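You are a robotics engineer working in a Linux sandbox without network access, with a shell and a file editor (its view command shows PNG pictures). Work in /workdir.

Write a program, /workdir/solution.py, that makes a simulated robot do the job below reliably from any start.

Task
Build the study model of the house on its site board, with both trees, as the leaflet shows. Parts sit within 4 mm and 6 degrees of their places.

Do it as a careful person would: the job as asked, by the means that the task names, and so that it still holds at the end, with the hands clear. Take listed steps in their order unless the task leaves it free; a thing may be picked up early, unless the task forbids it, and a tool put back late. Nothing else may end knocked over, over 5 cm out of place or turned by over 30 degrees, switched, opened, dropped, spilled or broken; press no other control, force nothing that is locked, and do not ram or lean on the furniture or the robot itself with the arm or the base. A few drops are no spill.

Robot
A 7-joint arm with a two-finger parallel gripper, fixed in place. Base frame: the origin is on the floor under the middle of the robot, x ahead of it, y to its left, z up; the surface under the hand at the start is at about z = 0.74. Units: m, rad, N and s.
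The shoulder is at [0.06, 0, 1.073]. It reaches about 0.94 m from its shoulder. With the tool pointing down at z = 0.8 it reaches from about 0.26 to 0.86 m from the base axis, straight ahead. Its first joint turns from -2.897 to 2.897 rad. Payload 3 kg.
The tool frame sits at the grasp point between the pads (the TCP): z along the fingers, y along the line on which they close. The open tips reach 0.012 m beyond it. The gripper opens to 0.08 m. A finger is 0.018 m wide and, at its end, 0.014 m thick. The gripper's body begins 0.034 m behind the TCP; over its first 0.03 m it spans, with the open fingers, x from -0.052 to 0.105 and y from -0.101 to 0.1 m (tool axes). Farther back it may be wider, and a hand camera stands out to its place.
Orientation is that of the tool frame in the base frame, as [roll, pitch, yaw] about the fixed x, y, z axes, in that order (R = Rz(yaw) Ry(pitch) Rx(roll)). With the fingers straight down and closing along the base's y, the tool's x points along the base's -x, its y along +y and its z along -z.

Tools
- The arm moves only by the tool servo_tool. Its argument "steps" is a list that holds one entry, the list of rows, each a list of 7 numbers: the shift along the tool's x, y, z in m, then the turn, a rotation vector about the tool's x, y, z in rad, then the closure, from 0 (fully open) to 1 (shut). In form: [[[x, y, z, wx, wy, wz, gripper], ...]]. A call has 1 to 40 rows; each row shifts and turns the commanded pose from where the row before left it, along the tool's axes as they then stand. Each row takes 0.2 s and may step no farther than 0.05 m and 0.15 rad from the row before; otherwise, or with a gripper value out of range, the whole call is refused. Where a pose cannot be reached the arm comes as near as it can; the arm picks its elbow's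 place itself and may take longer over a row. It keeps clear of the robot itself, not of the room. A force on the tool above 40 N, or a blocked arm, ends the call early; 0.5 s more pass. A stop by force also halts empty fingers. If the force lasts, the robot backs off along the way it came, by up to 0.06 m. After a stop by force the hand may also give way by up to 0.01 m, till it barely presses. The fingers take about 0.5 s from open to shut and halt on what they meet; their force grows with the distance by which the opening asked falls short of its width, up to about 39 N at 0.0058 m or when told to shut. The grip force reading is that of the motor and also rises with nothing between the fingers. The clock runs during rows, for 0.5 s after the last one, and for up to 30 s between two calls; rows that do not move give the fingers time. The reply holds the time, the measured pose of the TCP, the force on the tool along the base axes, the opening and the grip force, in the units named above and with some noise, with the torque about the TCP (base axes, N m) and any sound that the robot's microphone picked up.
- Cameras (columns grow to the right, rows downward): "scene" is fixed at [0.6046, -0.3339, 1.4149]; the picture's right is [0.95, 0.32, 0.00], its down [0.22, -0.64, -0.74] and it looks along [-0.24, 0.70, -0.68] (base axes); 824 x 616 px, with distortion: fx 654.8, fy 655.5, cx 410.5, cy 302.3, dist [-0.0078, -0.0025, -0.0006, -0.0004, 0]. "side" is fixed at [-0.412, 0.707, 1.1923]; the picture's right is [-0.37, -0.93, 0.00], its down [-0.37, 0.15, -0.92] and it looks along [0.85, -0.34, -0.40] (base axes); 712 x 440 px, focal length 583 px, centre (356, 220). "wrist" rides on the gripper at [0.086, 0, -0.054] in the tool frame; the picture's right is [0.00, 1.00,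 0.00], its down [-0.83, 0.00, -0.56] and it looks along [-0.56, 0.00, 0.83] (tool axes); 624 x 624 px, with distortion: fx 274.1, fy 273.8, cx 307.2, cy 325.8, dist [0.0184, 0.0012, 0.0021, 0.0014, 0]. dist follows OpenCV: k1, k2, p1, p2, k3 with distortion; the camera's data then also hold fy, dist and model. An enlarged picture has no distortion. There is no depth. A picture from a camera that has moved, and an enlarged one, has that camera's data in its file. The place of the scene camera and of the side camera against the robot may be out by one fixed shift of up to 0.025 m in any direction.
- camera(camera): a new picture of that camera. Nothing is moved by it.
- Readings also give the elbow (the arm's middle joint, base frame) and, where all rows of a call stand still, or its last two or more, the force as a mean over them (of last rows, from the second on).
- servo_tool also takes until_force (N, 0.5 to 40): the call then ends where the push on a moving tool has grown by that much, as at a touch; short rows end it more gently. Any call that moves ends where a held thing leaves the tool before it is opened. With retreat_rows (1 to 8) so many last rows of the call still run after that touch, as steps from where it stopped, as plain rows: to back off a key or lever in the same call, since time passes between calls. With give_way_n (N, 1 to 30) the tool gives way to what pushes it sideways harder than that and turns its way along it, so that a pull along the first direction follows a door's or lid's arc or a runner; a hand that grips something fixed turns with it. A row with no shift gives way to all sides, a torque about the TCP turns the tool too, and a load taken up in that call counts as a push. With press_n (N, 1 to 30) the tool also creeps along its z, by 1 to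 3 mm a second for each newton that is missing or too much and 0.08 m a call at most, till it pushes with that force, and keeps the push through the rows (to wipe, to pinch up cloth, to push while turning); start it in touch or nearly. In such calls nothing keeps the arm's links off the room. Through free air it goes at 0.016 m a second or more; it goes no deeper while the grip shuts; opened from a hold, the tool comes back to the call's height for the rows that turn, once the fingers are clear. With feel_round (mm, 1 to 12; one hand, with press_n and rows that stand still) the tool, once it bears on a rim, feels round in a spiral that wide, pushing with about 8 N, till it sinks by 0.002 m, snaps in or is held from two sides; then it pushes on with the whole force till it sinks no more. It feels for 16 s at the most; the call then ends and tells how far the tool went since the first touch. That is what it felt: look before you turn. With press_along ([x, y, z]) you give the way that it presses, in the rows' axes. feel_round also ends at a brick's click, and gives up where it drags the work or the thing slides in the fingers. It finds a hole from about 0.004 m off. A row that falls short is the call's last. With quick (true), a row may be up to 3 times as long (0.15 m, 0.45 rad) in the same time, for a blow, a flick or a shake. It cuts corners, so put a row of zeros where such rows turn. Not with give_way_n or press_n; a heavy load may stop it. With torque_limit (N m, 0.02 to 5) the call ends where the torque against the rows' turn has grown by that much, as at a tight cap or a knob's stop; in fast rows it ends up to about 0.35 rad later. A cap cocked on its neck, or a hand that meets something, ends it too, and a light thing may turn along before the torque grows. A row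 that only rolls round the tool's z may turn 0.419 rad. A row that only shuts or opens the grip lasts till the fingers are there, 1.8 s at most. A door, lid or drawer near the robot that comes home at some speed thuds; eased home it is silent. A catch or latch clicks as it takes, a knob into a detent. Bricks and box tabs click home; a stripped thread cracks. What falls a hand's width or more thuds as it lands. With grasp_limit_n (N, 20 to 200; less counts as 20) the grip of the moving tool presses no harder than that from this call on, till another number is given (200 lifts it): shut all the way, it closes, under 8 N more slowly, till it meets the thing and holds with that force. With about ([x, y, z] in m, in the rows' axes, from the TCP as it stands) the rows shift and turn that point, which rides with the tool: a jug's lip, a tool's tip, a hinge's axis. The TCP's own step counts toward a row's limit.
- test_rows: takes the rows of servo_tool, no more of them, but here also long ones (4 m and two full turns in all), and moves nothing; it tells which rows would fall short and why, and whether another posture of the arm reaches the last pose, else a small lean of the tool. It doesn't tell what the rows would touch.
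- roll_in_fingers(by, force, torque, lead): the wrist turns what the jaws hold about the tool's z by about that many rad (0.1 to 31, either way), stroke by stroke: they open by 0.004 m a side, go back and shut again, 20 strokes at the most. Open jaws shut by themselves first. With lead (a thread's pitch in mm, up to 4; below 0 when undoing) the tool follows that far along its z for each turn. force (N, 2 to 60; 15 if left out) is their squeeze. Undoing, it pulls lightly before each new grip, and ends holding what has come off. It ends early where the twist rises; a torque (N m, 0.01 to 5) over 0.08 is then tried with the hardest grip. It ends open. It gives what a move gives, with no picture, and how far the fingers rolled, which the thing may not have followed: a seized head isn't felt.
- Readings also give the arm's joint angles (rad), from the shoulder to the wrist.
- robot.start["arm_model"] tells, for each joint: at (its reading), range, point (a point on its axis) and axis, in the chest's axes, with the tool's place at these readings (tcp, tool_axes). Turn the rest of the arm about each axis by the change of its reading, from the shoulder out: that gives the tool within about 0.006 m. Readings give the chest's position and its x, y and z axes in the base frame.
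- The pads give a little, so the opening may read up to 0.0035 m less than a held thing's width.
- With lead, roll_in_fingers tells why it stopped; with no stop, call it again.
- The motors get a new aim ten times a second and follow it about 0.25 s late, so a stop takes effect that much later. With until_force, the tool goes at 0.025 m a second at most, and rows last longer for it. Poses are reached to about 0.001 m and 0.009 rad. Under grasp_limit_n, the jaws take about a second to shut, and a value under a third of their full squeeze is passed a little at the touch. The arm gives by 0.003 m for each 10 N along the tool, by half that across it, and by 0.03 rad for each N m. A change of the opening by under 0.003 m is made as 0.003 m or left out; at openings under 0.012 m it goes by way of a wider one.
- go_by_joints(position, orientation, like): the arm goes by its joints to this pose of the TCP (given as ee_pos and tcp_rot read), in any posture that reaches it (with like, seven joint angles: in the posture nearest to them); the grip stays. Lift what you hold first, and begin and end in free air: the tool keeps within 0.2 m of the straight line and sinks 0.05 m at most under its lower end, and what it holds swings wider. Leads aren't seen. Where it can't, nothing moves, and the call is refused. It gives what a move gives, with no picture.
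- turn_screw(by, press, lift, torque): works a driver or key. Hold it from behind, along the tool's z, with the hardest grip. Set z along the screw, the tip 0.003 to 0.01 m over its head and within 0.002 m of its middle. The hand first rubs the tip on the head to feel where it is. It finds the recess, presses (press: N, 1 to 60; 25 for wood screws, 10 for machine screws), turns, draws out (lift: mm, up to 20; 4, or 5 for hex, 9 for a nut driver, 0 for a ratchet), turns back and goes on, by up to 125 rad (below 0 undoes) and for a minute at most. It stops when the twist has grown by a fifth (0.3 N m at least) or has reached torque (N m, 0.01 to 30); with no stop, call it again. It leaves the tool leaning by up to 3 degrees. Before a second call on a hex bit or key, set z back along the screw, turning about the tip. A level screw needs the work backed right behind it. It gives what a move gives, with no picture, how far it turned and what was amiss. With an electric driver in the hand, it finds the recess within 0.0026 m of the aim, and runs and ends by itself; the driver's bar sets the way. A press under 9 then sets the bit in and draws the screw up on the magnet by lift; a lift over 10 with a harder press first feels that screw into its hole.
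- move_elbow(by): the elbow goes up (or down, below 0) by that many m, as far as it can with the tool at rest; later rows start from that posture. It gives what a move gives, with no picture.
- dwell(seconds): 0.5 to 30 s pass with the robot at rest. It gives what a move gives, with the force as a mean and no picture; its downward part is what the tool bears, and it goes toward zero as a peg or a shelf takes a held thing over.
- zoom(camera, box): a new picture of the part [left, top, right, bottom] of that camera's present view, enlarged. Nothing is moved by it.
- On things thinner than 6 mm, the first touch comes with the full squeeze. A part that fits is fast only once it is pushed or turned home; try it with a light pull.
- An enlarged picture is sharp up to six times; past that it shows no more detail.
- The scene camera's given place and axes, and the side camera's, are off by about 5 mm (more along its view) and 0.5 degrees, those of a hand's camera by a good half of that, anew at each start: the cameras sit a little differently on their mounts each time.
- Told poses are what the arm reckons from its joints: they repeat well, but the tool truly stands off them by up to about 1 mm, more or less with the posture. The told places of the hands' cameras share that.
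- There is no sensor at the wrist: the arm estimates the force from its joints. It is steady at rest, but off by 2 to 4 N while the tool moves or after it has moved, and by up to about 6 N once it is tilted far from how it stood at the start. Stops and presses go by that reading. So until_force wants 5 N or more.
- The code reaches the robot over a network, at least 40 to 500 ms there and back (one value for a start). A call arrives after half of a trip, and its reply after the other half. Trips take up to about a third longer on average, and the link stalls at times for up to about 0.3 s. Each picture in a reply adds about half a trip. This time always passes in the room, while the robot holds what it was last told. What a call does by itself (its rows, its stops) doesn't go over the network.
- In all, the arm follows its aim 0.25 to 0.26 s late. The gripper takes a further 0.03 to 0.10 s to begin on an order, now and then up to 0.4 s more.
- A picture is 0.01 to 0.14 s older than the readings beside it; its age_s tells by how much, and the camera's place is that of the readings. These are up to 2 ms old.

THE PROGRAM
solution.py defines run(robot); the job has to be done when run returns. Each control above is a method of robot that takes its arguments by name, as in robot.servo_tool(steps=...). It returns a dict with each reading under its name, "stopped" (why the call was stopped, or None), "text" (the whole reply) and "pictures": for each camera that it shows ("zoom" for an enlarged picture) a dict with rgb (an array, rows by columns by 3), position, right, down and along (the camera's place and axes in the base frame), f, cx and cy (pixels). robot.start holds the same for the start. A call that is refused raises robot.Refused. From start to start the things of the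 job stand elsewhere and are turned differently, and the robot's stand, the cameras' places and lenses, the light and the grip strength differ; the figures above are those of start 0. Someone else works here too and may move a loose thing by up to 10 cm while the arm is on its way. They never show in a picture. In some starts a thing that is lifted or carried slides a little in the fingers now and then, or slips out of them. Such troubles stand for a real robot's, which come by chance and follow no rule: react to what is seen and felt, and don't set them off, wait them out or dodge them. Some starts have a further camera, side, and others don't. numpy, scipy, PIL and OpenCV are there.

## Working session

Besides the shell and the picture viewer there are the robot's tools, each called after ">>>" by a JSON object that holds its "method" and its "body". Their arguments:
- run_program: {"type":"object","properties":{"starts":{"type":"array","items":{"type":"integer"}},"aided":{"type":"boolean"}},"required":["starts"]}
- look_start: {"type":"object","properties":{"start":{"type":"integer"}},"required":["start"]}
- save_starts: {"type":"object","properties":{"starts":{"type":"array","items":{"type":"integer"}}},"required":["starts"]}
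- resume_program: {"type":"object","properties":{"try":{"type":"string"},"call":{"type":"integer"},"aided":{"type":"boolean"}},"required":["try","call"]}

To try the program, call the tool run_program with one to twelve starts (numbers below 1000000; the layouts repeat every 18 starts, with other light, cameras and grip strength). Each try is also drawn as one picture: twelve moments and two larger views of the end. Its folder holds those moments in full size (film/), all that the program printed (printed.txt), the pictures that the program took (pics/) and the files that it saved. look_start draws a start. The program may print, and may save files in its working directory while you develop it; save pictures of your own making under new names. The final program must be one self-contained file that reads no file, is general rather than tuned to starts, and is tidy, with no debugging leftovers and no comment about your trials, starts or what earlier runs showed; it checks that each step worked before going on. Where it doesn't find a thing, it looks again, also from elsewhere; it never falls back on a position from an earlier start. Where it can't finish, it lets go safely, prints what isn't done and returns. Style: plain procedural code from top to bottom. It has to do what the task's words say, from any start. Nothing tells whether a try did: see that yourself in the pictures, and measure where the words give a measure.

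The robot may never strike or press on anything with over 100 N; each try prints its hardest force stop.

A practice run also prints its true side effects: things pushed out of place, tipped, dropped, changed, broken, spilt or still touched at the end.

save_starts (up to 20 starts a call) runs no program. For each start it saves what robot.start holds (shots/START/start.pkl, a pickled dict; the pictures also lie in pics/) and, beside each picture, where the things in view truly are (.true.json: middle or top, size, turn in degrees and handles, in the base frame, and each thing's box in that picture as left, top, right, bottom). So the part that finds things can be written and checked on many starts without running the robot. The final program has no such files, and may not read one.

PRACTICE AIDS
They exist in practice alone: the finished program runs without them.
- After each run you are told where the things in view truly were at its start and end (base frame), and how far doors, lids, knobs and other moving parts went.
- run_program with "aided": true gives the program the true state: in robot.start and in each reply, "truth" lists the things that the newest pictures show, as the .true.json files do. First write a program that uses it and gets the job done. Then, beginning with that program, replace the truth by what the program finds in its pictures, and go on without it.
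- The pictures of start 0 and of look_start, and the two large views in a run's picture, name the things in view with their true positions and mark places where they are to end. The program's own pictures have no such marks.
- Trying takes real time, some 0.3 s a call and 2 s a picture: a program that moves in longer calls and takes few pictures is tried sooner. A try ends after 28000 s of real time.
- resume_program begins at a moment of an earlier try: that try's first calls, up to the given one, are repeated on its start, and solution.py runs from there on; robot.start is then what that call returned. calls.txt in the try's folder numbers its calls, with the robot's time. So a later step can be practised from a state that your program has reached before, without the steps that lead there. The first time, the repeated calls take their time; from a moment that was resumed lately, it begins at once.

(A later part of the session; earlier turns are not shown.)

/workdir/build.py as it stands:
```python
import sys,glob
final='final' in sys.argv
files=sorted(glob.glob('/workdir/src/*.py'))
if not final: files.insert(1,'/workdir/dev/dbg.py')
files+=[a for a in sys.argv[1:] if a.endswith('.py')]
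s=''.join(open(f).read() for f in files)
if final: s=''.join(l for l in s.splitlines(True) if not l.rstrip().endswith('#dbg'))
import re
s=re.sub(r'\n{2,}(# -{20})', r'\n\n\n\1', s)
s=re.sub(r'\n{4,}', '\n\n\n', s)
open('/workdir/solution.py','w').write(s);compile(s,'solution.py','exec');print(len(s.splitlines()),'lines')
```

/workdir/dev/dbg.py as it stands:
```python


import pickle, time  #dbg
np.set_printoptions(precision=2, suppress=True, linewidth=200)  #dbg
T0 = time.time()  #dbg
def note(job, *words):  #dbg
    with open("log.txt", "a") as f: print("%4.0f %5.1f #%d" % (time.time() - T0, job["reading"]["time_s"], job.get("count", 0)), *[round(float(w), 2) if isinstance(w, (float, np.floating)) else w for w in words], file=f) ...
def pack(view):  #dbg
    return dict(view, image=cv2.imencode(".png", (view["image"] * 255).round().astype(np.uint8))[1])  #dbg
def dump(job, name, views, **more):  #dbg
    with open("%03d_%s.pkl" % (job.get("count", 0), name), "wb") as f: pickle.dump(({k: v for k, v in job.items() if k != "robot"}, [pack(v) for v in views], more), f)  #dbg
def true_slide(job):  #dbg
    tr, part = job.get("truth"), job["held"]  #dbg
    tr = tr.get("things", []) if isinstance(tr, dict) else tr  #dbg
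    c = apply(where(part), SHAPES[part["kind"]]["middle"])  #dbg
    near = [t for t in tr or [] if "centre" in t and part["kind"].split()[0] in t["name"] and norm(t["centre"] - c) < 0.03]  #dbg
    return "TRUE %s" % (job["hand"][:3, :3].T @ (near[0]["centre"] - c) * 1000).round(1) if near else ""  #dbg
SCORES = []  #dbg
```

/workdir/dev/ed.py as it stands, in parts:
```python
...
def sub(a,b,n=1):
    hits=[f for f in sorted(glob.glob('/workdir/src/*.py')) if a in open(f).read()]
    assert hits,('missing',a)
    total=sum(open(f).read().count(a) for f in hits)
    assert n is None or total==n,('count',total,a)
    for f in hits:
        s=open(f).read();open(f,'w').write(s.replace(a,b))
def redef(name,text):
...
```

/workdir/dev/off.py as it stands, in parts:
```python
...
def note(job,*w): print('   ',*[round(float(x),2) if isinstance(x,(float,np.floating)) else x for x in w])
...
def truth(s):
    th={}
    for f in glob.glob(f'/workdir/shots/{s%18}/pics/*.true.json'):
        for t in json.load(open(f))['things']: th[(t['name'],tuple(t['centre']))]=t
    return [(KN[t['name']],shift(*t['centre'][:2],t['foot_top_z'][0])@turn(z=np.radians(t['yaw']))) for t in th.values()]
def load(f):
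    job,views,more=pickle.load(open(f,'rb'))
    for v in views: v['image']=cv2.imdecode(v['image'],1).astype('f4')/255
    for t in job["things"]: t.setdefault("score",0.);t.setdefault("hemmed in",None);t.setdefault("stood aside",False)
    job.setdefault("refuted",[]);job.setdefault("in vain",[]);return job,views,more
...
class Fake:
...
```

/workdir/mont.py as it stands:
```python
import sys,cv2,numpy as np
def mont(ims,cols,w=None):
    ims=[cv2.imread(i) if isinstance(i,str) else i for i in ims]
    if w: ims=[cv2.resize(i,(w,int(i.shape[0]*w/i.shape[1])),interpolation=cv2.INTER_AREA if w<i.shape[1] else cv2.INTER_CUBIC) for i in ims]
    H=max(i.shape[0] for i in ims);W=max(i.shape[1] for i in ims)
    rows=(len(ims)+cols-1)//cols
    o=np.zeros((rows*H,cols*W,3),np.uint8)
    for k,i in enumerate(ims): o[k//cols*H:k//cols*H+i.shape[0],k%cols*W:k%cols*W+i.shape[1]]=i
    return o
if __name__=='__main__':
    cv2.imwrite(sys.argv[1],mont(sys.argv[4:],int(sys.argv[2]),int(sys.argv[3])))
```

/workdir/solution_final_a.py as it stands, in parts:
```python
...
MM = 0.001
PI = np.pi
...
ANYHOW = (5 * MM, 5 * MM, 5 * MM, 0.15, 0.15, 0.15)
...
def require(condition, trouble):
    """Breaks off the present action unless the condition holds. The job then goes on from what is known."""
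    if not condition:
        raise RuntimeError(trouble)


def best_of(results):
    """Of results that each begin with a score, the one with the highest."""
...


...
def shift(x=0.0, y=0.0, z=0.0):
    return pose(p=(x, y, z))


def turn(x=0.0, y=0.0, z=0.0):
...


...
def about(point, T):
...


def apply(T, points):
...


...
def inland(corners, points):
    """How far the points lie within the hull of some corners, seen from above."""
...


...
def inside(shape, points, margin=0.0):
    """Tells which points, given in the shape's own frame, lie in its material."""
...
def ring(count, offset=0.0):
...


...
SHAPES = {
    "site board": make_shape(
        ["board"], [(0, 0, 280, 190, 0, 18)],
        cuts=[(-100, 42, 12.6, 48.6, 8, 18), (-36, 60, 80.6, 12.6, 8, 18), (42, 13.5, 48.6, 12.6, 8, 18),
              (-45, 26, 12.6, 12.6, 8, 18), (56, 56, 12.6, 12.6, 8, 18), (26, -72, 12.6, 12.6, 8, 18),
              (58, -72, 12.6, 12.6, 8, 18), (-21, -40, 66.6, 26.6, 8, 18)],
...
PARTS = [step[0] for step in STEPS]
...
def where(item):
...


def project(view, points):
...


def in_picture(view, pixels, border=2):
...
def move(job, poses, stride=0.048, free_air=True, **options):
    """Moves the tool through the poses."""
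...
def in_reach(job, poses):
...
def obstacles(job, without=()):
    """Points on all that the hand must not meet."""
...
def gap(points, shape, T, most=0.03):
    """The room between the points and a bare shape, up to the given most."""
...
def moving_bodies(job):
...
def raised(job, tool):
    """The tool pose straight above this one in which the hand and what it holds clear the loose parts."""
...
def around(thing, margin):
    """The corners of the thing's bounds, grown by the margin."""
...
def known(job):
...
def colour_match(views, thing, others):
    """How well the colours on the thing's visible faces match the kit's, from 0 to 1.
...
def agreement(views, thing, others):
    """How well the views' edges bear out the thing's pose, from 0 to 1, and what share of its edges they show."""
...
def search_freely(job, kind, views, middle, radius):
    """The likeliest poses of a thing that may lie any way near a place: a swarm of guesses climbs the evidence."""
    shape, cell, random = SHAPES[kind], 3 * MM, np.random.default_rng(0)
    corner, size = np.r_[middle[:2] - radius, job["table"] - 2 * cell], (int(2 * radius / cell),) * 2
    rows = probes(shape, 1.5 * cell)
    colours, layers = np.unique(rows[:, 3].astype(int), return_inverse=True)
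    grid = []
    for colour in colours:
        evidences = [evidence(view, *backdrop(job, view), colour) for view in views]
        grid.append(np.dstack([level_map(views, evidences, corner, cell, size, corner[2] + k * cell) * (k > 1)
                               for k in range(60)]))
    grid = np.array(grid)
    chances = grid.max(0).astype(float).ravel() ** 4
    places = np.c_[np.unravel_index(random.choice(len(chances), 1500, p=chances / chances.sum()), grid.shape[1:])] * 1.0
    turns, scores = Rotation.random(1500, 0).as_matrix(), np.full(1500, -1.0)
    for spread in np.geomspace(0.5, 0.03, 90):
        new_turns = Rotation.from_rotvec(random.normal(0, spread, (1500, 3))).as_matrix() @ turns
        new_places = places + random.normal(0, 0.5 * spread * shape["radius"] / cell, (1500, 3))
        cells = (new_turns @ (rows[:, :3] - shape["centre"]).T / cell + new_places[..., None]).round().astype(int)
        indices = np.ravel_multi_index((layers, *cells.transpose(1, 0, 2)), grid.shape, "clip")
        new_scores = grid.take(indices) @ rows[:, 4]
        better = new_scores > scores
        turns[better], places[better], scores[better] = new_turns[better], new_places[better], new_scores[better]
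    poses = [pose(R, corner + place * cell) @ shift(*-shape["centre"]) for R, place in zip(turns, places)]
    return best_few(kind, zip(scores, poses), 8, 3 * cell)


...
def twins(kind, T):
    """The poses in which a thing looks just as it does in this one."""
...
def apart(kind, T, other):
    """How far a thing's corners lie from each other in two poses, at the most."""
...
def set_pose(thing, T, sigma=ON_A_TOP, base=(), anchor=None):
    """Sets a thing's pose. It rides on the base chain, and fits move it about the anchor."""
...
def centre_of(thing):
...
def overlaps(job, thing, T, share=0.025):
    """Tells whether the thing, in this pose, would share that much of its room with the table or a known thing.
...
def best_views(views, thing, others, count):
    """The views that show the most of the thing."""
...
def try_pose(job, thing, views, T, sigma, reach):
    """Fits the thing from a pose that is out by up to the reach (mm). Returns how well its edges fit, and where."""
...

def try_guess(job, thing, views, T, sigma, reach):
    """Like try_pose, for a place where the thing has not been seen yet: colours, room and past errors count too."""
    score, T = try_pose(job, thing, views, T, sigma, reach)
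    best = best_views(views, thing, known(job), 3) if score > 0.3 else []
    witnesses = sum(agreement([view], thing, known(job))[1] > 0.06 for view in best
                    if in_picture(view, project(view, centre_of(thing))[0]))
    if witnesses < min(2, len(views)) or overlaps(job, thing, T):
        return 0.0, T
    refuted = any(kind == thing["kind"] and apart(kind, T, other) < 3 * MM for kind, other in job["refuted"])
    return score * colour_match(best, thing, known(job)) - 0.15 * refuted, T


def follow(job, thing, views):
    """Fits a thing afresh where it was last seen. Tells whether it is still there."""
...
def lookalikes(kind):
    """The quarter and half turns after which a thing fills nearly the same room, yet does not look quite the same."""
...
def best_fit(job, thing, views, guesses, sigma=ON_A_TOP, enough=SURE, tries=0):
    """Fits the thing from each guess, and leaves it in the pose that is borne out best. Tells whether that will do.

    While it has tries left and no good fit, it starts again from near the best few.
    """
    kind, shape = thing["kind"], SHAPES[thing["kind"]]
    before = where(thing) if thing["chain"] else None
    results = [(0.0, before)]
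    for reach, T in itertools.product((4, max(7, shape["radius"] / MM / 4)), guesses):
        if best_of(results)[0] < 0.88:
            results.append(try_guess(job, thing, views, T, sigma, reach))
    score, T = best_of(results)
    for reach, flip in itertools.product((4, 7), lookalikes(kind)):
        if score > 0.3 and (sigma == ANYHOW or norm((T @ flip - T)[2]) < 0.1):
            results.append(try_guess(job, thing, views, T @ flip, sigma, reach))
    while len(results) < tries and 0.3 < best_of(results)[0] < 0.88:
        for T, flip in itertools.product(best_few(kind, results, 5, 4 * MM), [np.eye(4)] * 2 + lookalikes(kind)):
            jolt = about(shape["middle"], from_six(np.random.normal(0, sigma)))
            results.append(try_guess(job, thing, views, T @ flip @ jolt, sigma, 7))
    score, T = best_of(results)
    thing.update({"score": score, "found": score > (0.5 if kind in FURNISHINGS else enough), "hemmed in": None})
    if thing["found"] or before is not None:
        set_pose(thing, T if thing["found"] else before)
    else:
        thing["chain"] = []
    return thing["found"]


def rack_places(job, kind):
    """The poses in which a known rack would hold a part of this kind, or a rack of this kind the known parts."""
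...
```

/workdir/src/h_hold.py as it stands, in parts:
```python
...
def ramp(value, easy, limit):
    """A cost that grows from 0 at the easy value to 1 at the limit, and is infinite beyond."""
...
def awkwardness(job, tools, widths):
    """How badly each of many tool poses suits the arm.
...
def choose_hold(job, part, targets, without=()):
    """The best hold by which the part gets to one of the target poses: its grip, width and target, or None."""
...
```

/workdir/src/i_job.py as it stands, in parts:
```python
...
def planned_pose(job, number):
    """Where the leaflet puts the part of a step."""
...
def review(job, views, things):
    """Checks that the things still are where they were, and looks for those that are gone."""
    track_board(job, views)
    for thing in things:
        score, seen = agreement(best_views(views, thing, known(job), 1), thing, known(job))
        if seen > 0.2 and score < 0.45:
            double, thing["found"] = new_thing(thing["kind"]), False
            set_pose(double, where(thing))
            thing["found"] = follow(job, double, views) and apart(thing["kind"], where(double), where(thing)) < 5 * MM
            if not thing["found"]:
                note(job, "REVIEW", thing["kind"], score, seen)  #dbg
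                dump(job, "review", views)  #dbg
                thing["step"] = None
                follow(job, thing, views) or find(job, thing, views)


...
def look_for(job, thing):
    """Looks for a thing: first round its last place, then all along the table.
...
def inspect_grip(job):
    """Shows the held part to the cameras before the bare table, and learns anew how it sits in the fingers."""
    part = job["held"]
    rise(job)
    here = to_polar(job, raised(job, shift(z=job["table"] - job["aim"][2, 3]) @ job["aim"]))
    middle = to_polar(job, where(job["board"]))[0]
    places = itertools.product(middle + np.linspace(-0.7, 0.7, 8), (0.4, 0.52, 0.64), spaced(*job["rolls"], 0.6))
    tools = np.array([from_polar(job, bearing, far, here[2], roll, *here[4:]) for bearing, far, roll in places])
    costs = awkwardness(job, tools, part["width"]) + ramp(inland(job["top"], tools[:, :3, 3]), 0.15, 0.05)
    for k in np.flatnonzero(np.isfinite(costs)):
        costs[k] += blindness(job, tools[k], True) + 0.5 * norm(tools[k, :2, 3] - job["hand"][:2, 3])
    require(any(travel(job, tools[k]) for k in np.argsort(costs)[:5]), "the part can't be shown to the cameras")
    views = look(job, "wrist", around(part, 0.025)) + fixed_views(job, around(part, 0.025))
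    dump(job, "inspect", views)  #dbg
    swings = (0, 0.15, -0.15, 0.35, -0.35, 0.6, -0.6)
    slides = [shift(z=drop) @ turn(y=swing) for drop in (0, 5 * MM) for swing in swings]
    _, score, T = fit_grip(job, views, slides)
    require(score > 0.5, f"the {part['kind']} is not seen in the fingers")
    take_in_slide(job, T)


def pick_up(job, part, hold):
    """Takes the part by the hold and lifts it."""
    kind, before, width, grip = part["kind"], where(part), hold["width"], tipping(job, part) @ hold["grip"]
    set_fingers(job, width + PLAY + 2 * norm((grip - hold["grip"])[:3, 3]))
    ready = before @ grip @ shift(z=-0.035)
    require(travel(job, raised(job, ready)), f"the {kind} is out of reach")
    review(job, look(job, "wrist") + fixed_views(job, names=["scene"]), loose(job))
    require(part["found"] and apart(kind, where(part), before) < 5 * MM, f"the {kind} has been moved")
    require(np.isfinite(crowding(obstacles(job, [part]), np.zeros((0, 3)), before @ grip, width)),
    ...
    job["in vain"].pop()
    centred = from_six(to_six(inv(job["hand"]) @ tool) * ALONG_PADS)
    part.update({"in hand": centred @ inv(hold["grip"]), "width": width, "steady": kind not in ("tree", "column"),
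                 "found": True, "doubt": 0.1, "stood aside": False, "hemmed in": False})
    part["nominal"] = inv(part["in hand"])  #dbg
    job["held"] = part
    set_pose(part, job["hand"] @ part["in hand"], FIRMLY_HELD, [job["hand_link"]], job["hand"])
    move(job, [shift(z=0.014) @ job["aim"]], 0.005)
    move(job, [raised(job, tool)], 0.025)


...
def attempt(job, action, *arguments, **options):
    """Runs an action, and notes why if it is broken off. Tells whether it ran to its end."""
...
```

View /tmp/o.png

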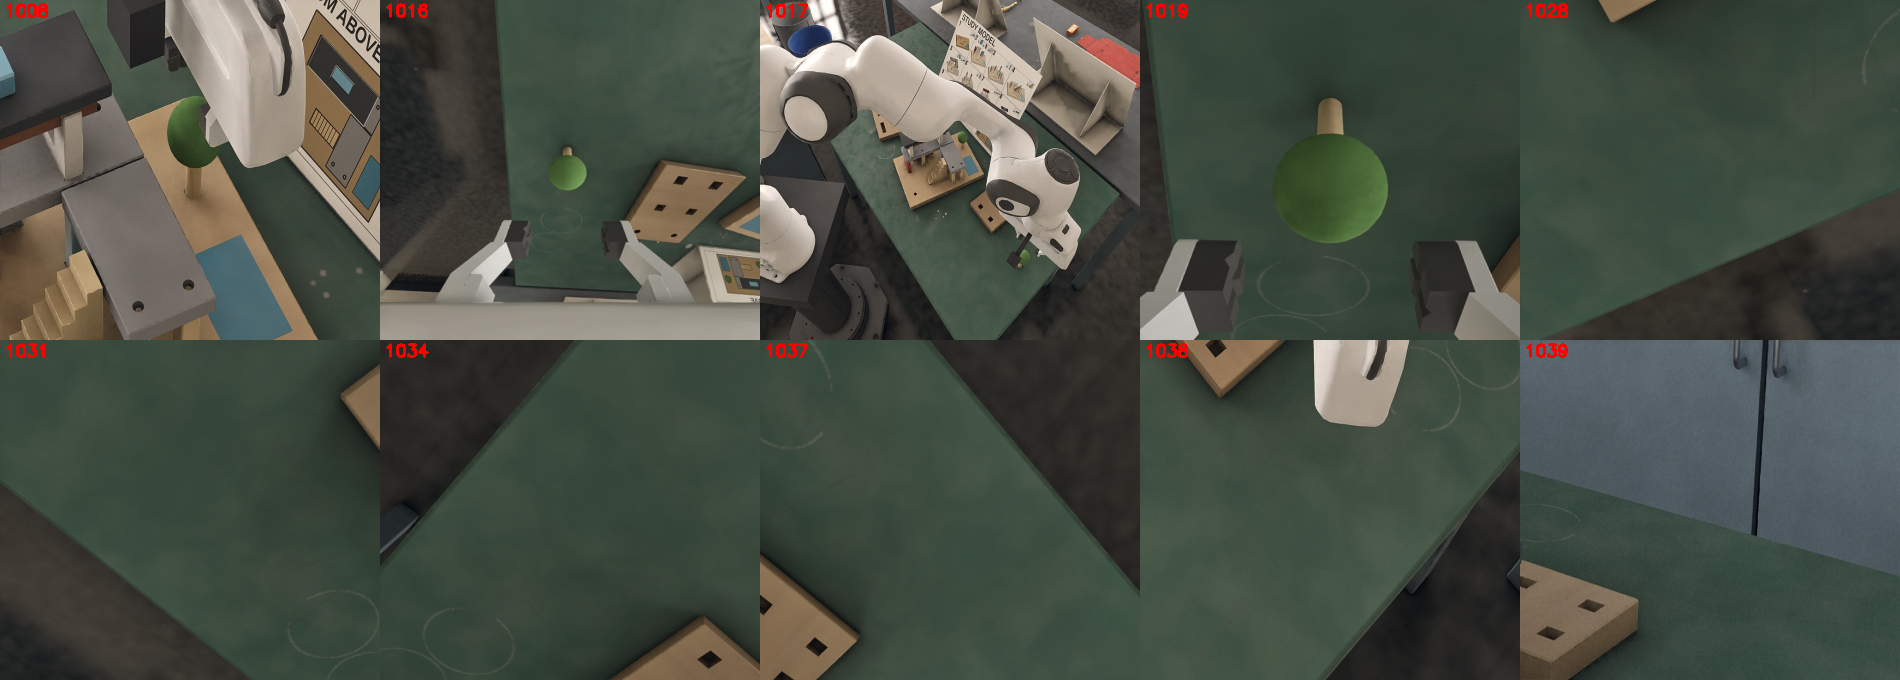

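```bash
cd /workdir && cat > t106.py <<'E'
exec(open('/workdir/dev/off.py').read())
job,views,_=load('keep/j343.pkl');cols=[t for t in job['things'] if t['kind']=='column'];lost=cols[2]
r=0.05+1.4*SHAPES['column']['radius'];sh=SHAPES['column']
g=search_freely(job,'column',views,centre_of(lost),r)
s,F=best_of([try_pose(job,lost,views,G,ANYHOW,7) for G in g])
for G in [F]+[F@f for f in lookalikes('column')]:
  for reach in (4,7,12):
    s,T=try_pose(job,lost,views,G,ANYHOW,reach);core=apply(T,sh['skin'][::2,:3]-2*MM*sh['skin'][::2,3:6])
    print(reach,(apply(T,sh['middle'])*1000).round(),T[:3,2],round(s,3),[(o['kind'],round(inside(SHAPES[o['kind']],apply(inv(where(o)),core)).mean(),3)) for o in known(job)[1:]])
T=F@about(np.array([0,0,.032]),turn(x=PI));s,T=try_pose(job,lost,views,T,ANYHOW,4);core=apply(T,sh['skin'][::2,:3]-2*MM*sh['skin'][::2,3:6])
print('true',(apply(T,sh['middle'])*1000).round(),T[:3,2],round(s,3),[(o['kind'],round(inside(SHAPES[o['kind']],apply(inv(where(o)),core)).mean(),3)) for o in known(job)[1:]])
print(follow(job,cols[1],views),(apply(where(cols[1]),sh['middle'])*1000).round())
print({k:(len(lookalikes(k)),((SHAPES[k]['centre']-SHAPES[k]['middle'])*1000).round(1)) for k in set(PARTS)})
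E
python3 t106.py | sed 's/np.float64//g'; cat dev/ed.py; cat dev/run_drop.py | cut -c1-220
```

```text
4 [607. 313. 770.] [-0.53  0.62 -0.57] 0.98 [('column rack', (0.103)), ('column', (0.0)), ('column', (0.085))]
7 [607. 313. 770.] [-0.53  0.62 -0.57] 0.98 [('column rack', (0.103)), ('column', (0.0)), ('column', (0.085))]
12 [607. 313. 770.] [-0.53  0.62 -0.57] 0.98 [('column rack', (0.103)), ('column', (0.0)), ('column', (0.085))]
4 [606. 313. 770.] [ 0.54 -0.62  0.57] 0.697 [('column rack', (0.145)), ('column', (0.0)), ('column', (0.0))]
7 [607. 312. 771.] [ 0.53 -0.62  0.57] 0.696 [('column rack', (0.145)), ('column', (0.0)), ('column', (0.034))]
12 [611. 308. 775.] [ 0.53 -0.62  0.57] 0.98 [('column rack', (0.0)), ('column', (0.0)), ('column', (0.12))]
true [611. 308. 775.] [ 0.53 -0.62  0.57] 0.98 [('column rack', (0.0)), ('column', (0.0)), ('column', (0.12))]
    follow column 0.48 [ 1.42 -0.82 -0.12  1.69 -0.37 -5.81]
False [629. 288. 782.]
{'tree': (1, array([-0. ,  0. , 16.7])), 'beam': (3, array([0. , 0. , 0.3])), 'roof': (1, array([-0.1,  0. , -1.7])), 'terrace slab': (3, array([-0. ,  0.4,  0. ])), 'long slab': (3, array([ 0.4, -0. , -0.2])), 'red wall': (1, array([-0.,  0.,  0.])), 'window wall': (1, array([-0. ,  0. , -1.5])), 'staircase': (1, array([  7.9,   0. , -10.2])), 'column': (1, array([ 0. ,  0. , -3.5])), 'blue wall': (1, array([-0.,  0.,  0.])), 'notched wall': (3, array([-0. ,  0. , -1.3]))}
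import glob
def sub(a,b,n=1):
    hits=[f for f in sorted(glob.glob('/workdir/src/*.py')) if a in open(f).read()]
    assert hits,('missing',a)
    total=sum(open(f).read().count(a) for f in hits)
    assert n is None or total==n,('count',total,a)
    for f in hits:
        s=open(f).read();open(f,'w').write(s.replace(a,b))
def redef(name,text):
    import re
    for f in sorted(glob.glob('/workdir/src/*.py')):
        s=open(f).read();m=re.search(r'^def %s\(.*?(?=^\n\n(?:def |@|# -)|\Z)'%name,s,re.S|re.M)
        if m:
            t=text.strip('\n')
            open(f,'w').write(s[:m.start()]+t+'\n'+s[m.end():] if t else s[:m.start()-2]+s[m.end():]);return
    raise KeyError(name)

DROPPED = set()
_move = move
RNG = np.random.default_rng(int(time.time()))
def move(job, poses, stride=0.048, free_air=True, **options):
    part = job["held"]
    if part and free_air and id(part) not in DROPPED and stride > 0.011 and not options:
        rows = rows_through(job, poses, stride)
        if RNG.random() < 0.3 or stride == 0.015:
            DROPPED.add(id(part))
            rows = rows[:RNG.integers(1, min(len(rows), 38) + 1)]
            job["closure"] = max(0, 1 - (part["width"] + 0.003) / WIDEST)
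            rows.append([0.0] * 6 + [job["closure"]])
            reply = job["robot"].servo_tool(steps=[rows])
            note(job, "FORCED DROP", part["kind"], np.array(reply["ee_pos"]) * 1000)
            take_reading(job, dict(reply, opening=0.0, stopped="dropped"))
    _move(job, poses, stride, free_air, **options)
_look_for = look_for
def look_for(job, thing):
    try:
        _look_for(job, thing)
    finally:
        c = apply(where(thing), SHAPES[thing["kind"]]["middle"])
        note(job, "LOCATED", thing["kind"], thing["found"], c * 1000, "tilt", np.degrees(np.arccos(np.clip(where(thing)[2, 2], -1, 1))), "TRUE", [(t["centre"], t["tilt"]) for t in job.get("truth") or [] if thing["kind"].
SKIP = set()
_open = open_steps
def open_steps(job):
    out = []
    for n in _open(job):
        if set(STEPS[n][5]) & SKIP: SKIP.add(n)
        if n not in SKIP: out.append(n)
    return out
def run(robot):
    job = new_job(robot)
    survey(job)
    actions = [0] * len(STEPS)
    while open_steps(job) and time.time() - T0 < LIMIT:
        number = open_steps(job)[0]
        actions[number] += 1
        note(job, "=== step", number, STEPS[number][0], actions[number])
        ok = attempt(job, work_on, number)
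        if not ok and (actions[number] >= 6 or "not found" in str(job["trouble"]) or "no hold" in str(job["trouble"])):
            SKIP.add(number); dump(job, "skip", [], number=number)
            print("skip", number, job["trouble"])
            for t in list(job["things"]):
                if t["kind"] == PARTS[number] and t["step"] is None and not t["found"]: job["things"] = [x for x in job["things"] if x is not t]
    attempt(job, free_hand); attempt(job, stand_back)
    print("actions", actions, "time", round(time.time() - T0), "pics", job["count"])
LIMIT = 2400
```

```bash
cd /workdir && grep -n -A14 "^def try_guess" src/*.py | grep "#dbg"; python3 - <<'E'
exec(open('/workdir/dev/ed.py').read())
redef('try_guess','''
def room_for(job, thing, T, fallen):
    """How far the known things leave room for the thing in this pose, from 0 to 1.

    A fallen part may have pushed other parts a little. One that dips into a rack or the board is merely near the truth.
    """
    if not overlaps(job, thing, T):
        return 1.0
    if not fallen or overlaps(job, thing, T, 0.3):
        return 0.0
    bases = [other for other in job["things"] if other["kind"] not in PARTS]
    return 0.5 if overlaps(dict(job, things=bases), thing, T) else 0.85


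def try_guess(job, thing, views, T, sigma, reach):
    """Like try_pose, for a place where the thing has not been seen yet: colours, room and past errors count too."""
    score, T = try_pose(job, thing, views, T, sigma, reach)
    best = best_views(views, thing, known(job), 3) if score > 0.3 else []
    witnesses = sum(agreement([view], thing, known(job))[1] > 0.06 for view in best
                    if in_picture(view, project(view, centre_of(thing))[0]))
    if witnesses < min(2, len(views)):
        return 0.0, T
    room = room_for(job, thing, T, sigma == ANYHOW and thing["kind"] in PARTS)
    refuted = any(kind == thing["kind"] and apart(kind, T, other) < 3 * MM for kind, other in job["refuted"])
    return room * (score * colour_match(best, thing, known(job)) - 0.15 * refuted), T
''')
sub("    for reach, flip in itertools.product((4, 7), lookalikes(kind)):","    for reach, flip in itertools.product((4, 7, 12) if sigma == ANYHOW else (4, 7), lookalikes(kind)):")
sub("results.append(try_guess(job, thing, views, T @ flip @ jolt, sigma, 7))","results.append(try_guess(job, thing, views, T @ flip @ jolt, sigma, np.random.choice([7, 7, 12])))")
sub("SHAPES[kind], 3 * MM, np.random.default_rng(0)","SHAPES[kind], 3 * MM, np.random.default_rng()")
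sub("Rotation.random(1500, 0)","Rotation.random(1500, random)")
sub('''        if not thing["found"]:
            look_for(job, thing)
''','''        if not thing["found"] and not attempt(job, look_for, thing):
            spare = [other for other in spare if other is not thing]
            require(spare and thing["kind"] == kind, job["trouble"])
''')
sub('''def pick_up(job, part, hold):''','''def lifted(job, tool):
    """The tool pose to which a part is lifted.

    Where there is room, the lift slants away from the table's edge and the leaflet, and into easier reach.
    """
    start, goal, points, bodies = job["aim"], raised(job, tool), obstacles(job, [job["held"]]), moving_bodies(job)
    steps = np.vstack([np.zeros(3), 0.04 * ring(24), 0.08 * ring(24)])
    places = (centre_of(job["held"]) + steps)[:, :2]
    margins = [inland(job["top"], places), 0.92 - norm(places - job["shoulder"][:2], axis=1)]
    margins += [0.03 - inland(around(thing, 0)[:, :2], places) for thing in known(job) if thing["kind"] == "leaflet"]
    risks = (np.maximum(0.15 - np.array(margins), 0) ** 2).sum(0) + 0.03 * norm(steps, axis=1)
    for step in steps[np.argsort(risks)[:np.sum(risks < risks[0])]]:
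        way = goal[:3, 3] + step - start[:3, 3]
        if (all(gap(points, shape, shift(*share * way) @ start @ T) > 0.008 + 0.02 * share
                for share in np.linspace(1, 0.1, 10) for shape, T in bodies) and in_reach(job, [shift(*step) @ goal])):
            note(job, "slant", job["held"]["kind"], step * 1000, np.array(margins)[:, 0])  #dbg
            return shift(*step) @ goal
    return goal


def pick_up(job, part, hold):''')
sub("    move(job, [raised(job, tool)], 0.025)","    move(job, [lifted(job, tool)], 0.025)")
sub('''    costs = awkwardness(job, tools, part["width"]) + ramp(inland(job["top"], tools[:, :3, 3]), 0.15, 0.05)
''','''    margins = inland(job["top"], tools[:, :3, 3]) - 0.06 * (part["kind"] == "tree")
    costs = awkwardness(job, tools, part["width"]) + ramp(margins, 0.15, 0.05)
''')
E
cat > t107.py <<'E'
exec(open('/workdir/dev/off.py').read())
for rep in range(3):
    job,views,_=load('keep/j343.pkl');cols=[t for t in job['things'] if t['kind']=='column']
    r=0.05+1.4*SHAPES['column']['radius']
    for lost in (cols[2],cols[1]):
        lost['found']=False;t=time.time()
        g=[where(lost)]+search_freely(job,'column',views,centre_of(lost),r)+rack_places(job,'column')
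        print(best_fit(job,lost,views,g,ANYHOW,.7,250),(apply(where(lost),SHAPES['column']['middle'])*1000).round(),round(time.time()-t))
job=pickle.load(open('/tmp/j336b.pkl','rb'));job['robot']=Fake(12);tree=job['things'][20];job['count']=0
for p in ((.85,.35),(.86,.08),(.5,.15)):
    job['held']=None;set_pose(tree,shift(*p,.74));h=choose_hold(job,tree,twins('tree',planned_pose(job,16)));tool=where(tree)@h['grip']
    job['aim']=job['hand']=shift(z=.014)@tool;set_pose(tree,shift(z=.014)@where(tree));job['held']=tree;t=time.time();lifted(job,tool);print(time.time()-t)
E
python3 t107.py | cut -c1-150
```

```text
    fit column [0.34, 0.34, 0.33] [0.83 0.83 0.83] [591.77 330.28 754.94] up [0.82 0.11 0.57]
True [611. 308. 776.] 17
    fit column [0.62, 0.58, 0.58] [0.95 0.37 0.33] [627.8  288.5  747.73] up [-0.25 -0.01  0.97]
True [634. 282. 783.] 4
    fit column [0.34, 0.33, 0.33] [0.83 0.83 0.83] [591.89 330.24 754.54] up [0.81 0.1  0.57]
True [611. 308. 775.] 17
    fit column [0.59, 0.59, 0.59] [0.98 0.72 0.62] [627.66 288.77 747.67] up [-0.25 -0.01  0.97]
True [634. 282. 783.] 5
    fit column [0.35, 0.35, 0.33] [0.83 0.83 0.83] [591.89 330.25 754.56] up [-0.1   0.81  0.57]
True [611. 308. 775.] 17
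    fit column [0.62, 0.6, 0.59] [0.95 0.73 0.63] [627.78 288.56 747.71] up [-0.25 -0.01  0.97]
True [634. 282. 783.] 11
    hold tree 23 1 3.59 at [-1.94 -1.94 62.76] w 36.0 pick [ 0.86 -0.37  0.   -0.52] put [ 0.52  0.85  0.   -0.52]
    slant tree [-20.71 -77.27   0.  ] [0.21 0.06 0.09]
0.0529322624206543
    hold tree 4 7 1.13 at [-0.72  0.   63.45] w 36.0 pick [ 0.8   0.1  -0.   -0.13] put [ 0.52  1.11 -0.   -0.13]
    slant tree [-56.57  56.57   0.  ] [0.05 0.12 0.29]
0.021819353103637695
    hold tree 5 5 0.0 at [-0.  -0.  63.5] w 36.0 pick [ 0.46 -0.46 -0.   -0.  ] put [ 0.52  0.85 -0.   -0.  ]
    slant tree [56.57 56.57  0.  ] [0.06 0.46 0.38]
0.02385735511779785
```

```bash
cd /workdir && python3 build.py && df -h /workdir | tail -1
```

```text
2097 lines
/dev/vda        252G   21G   61G  26% /
```

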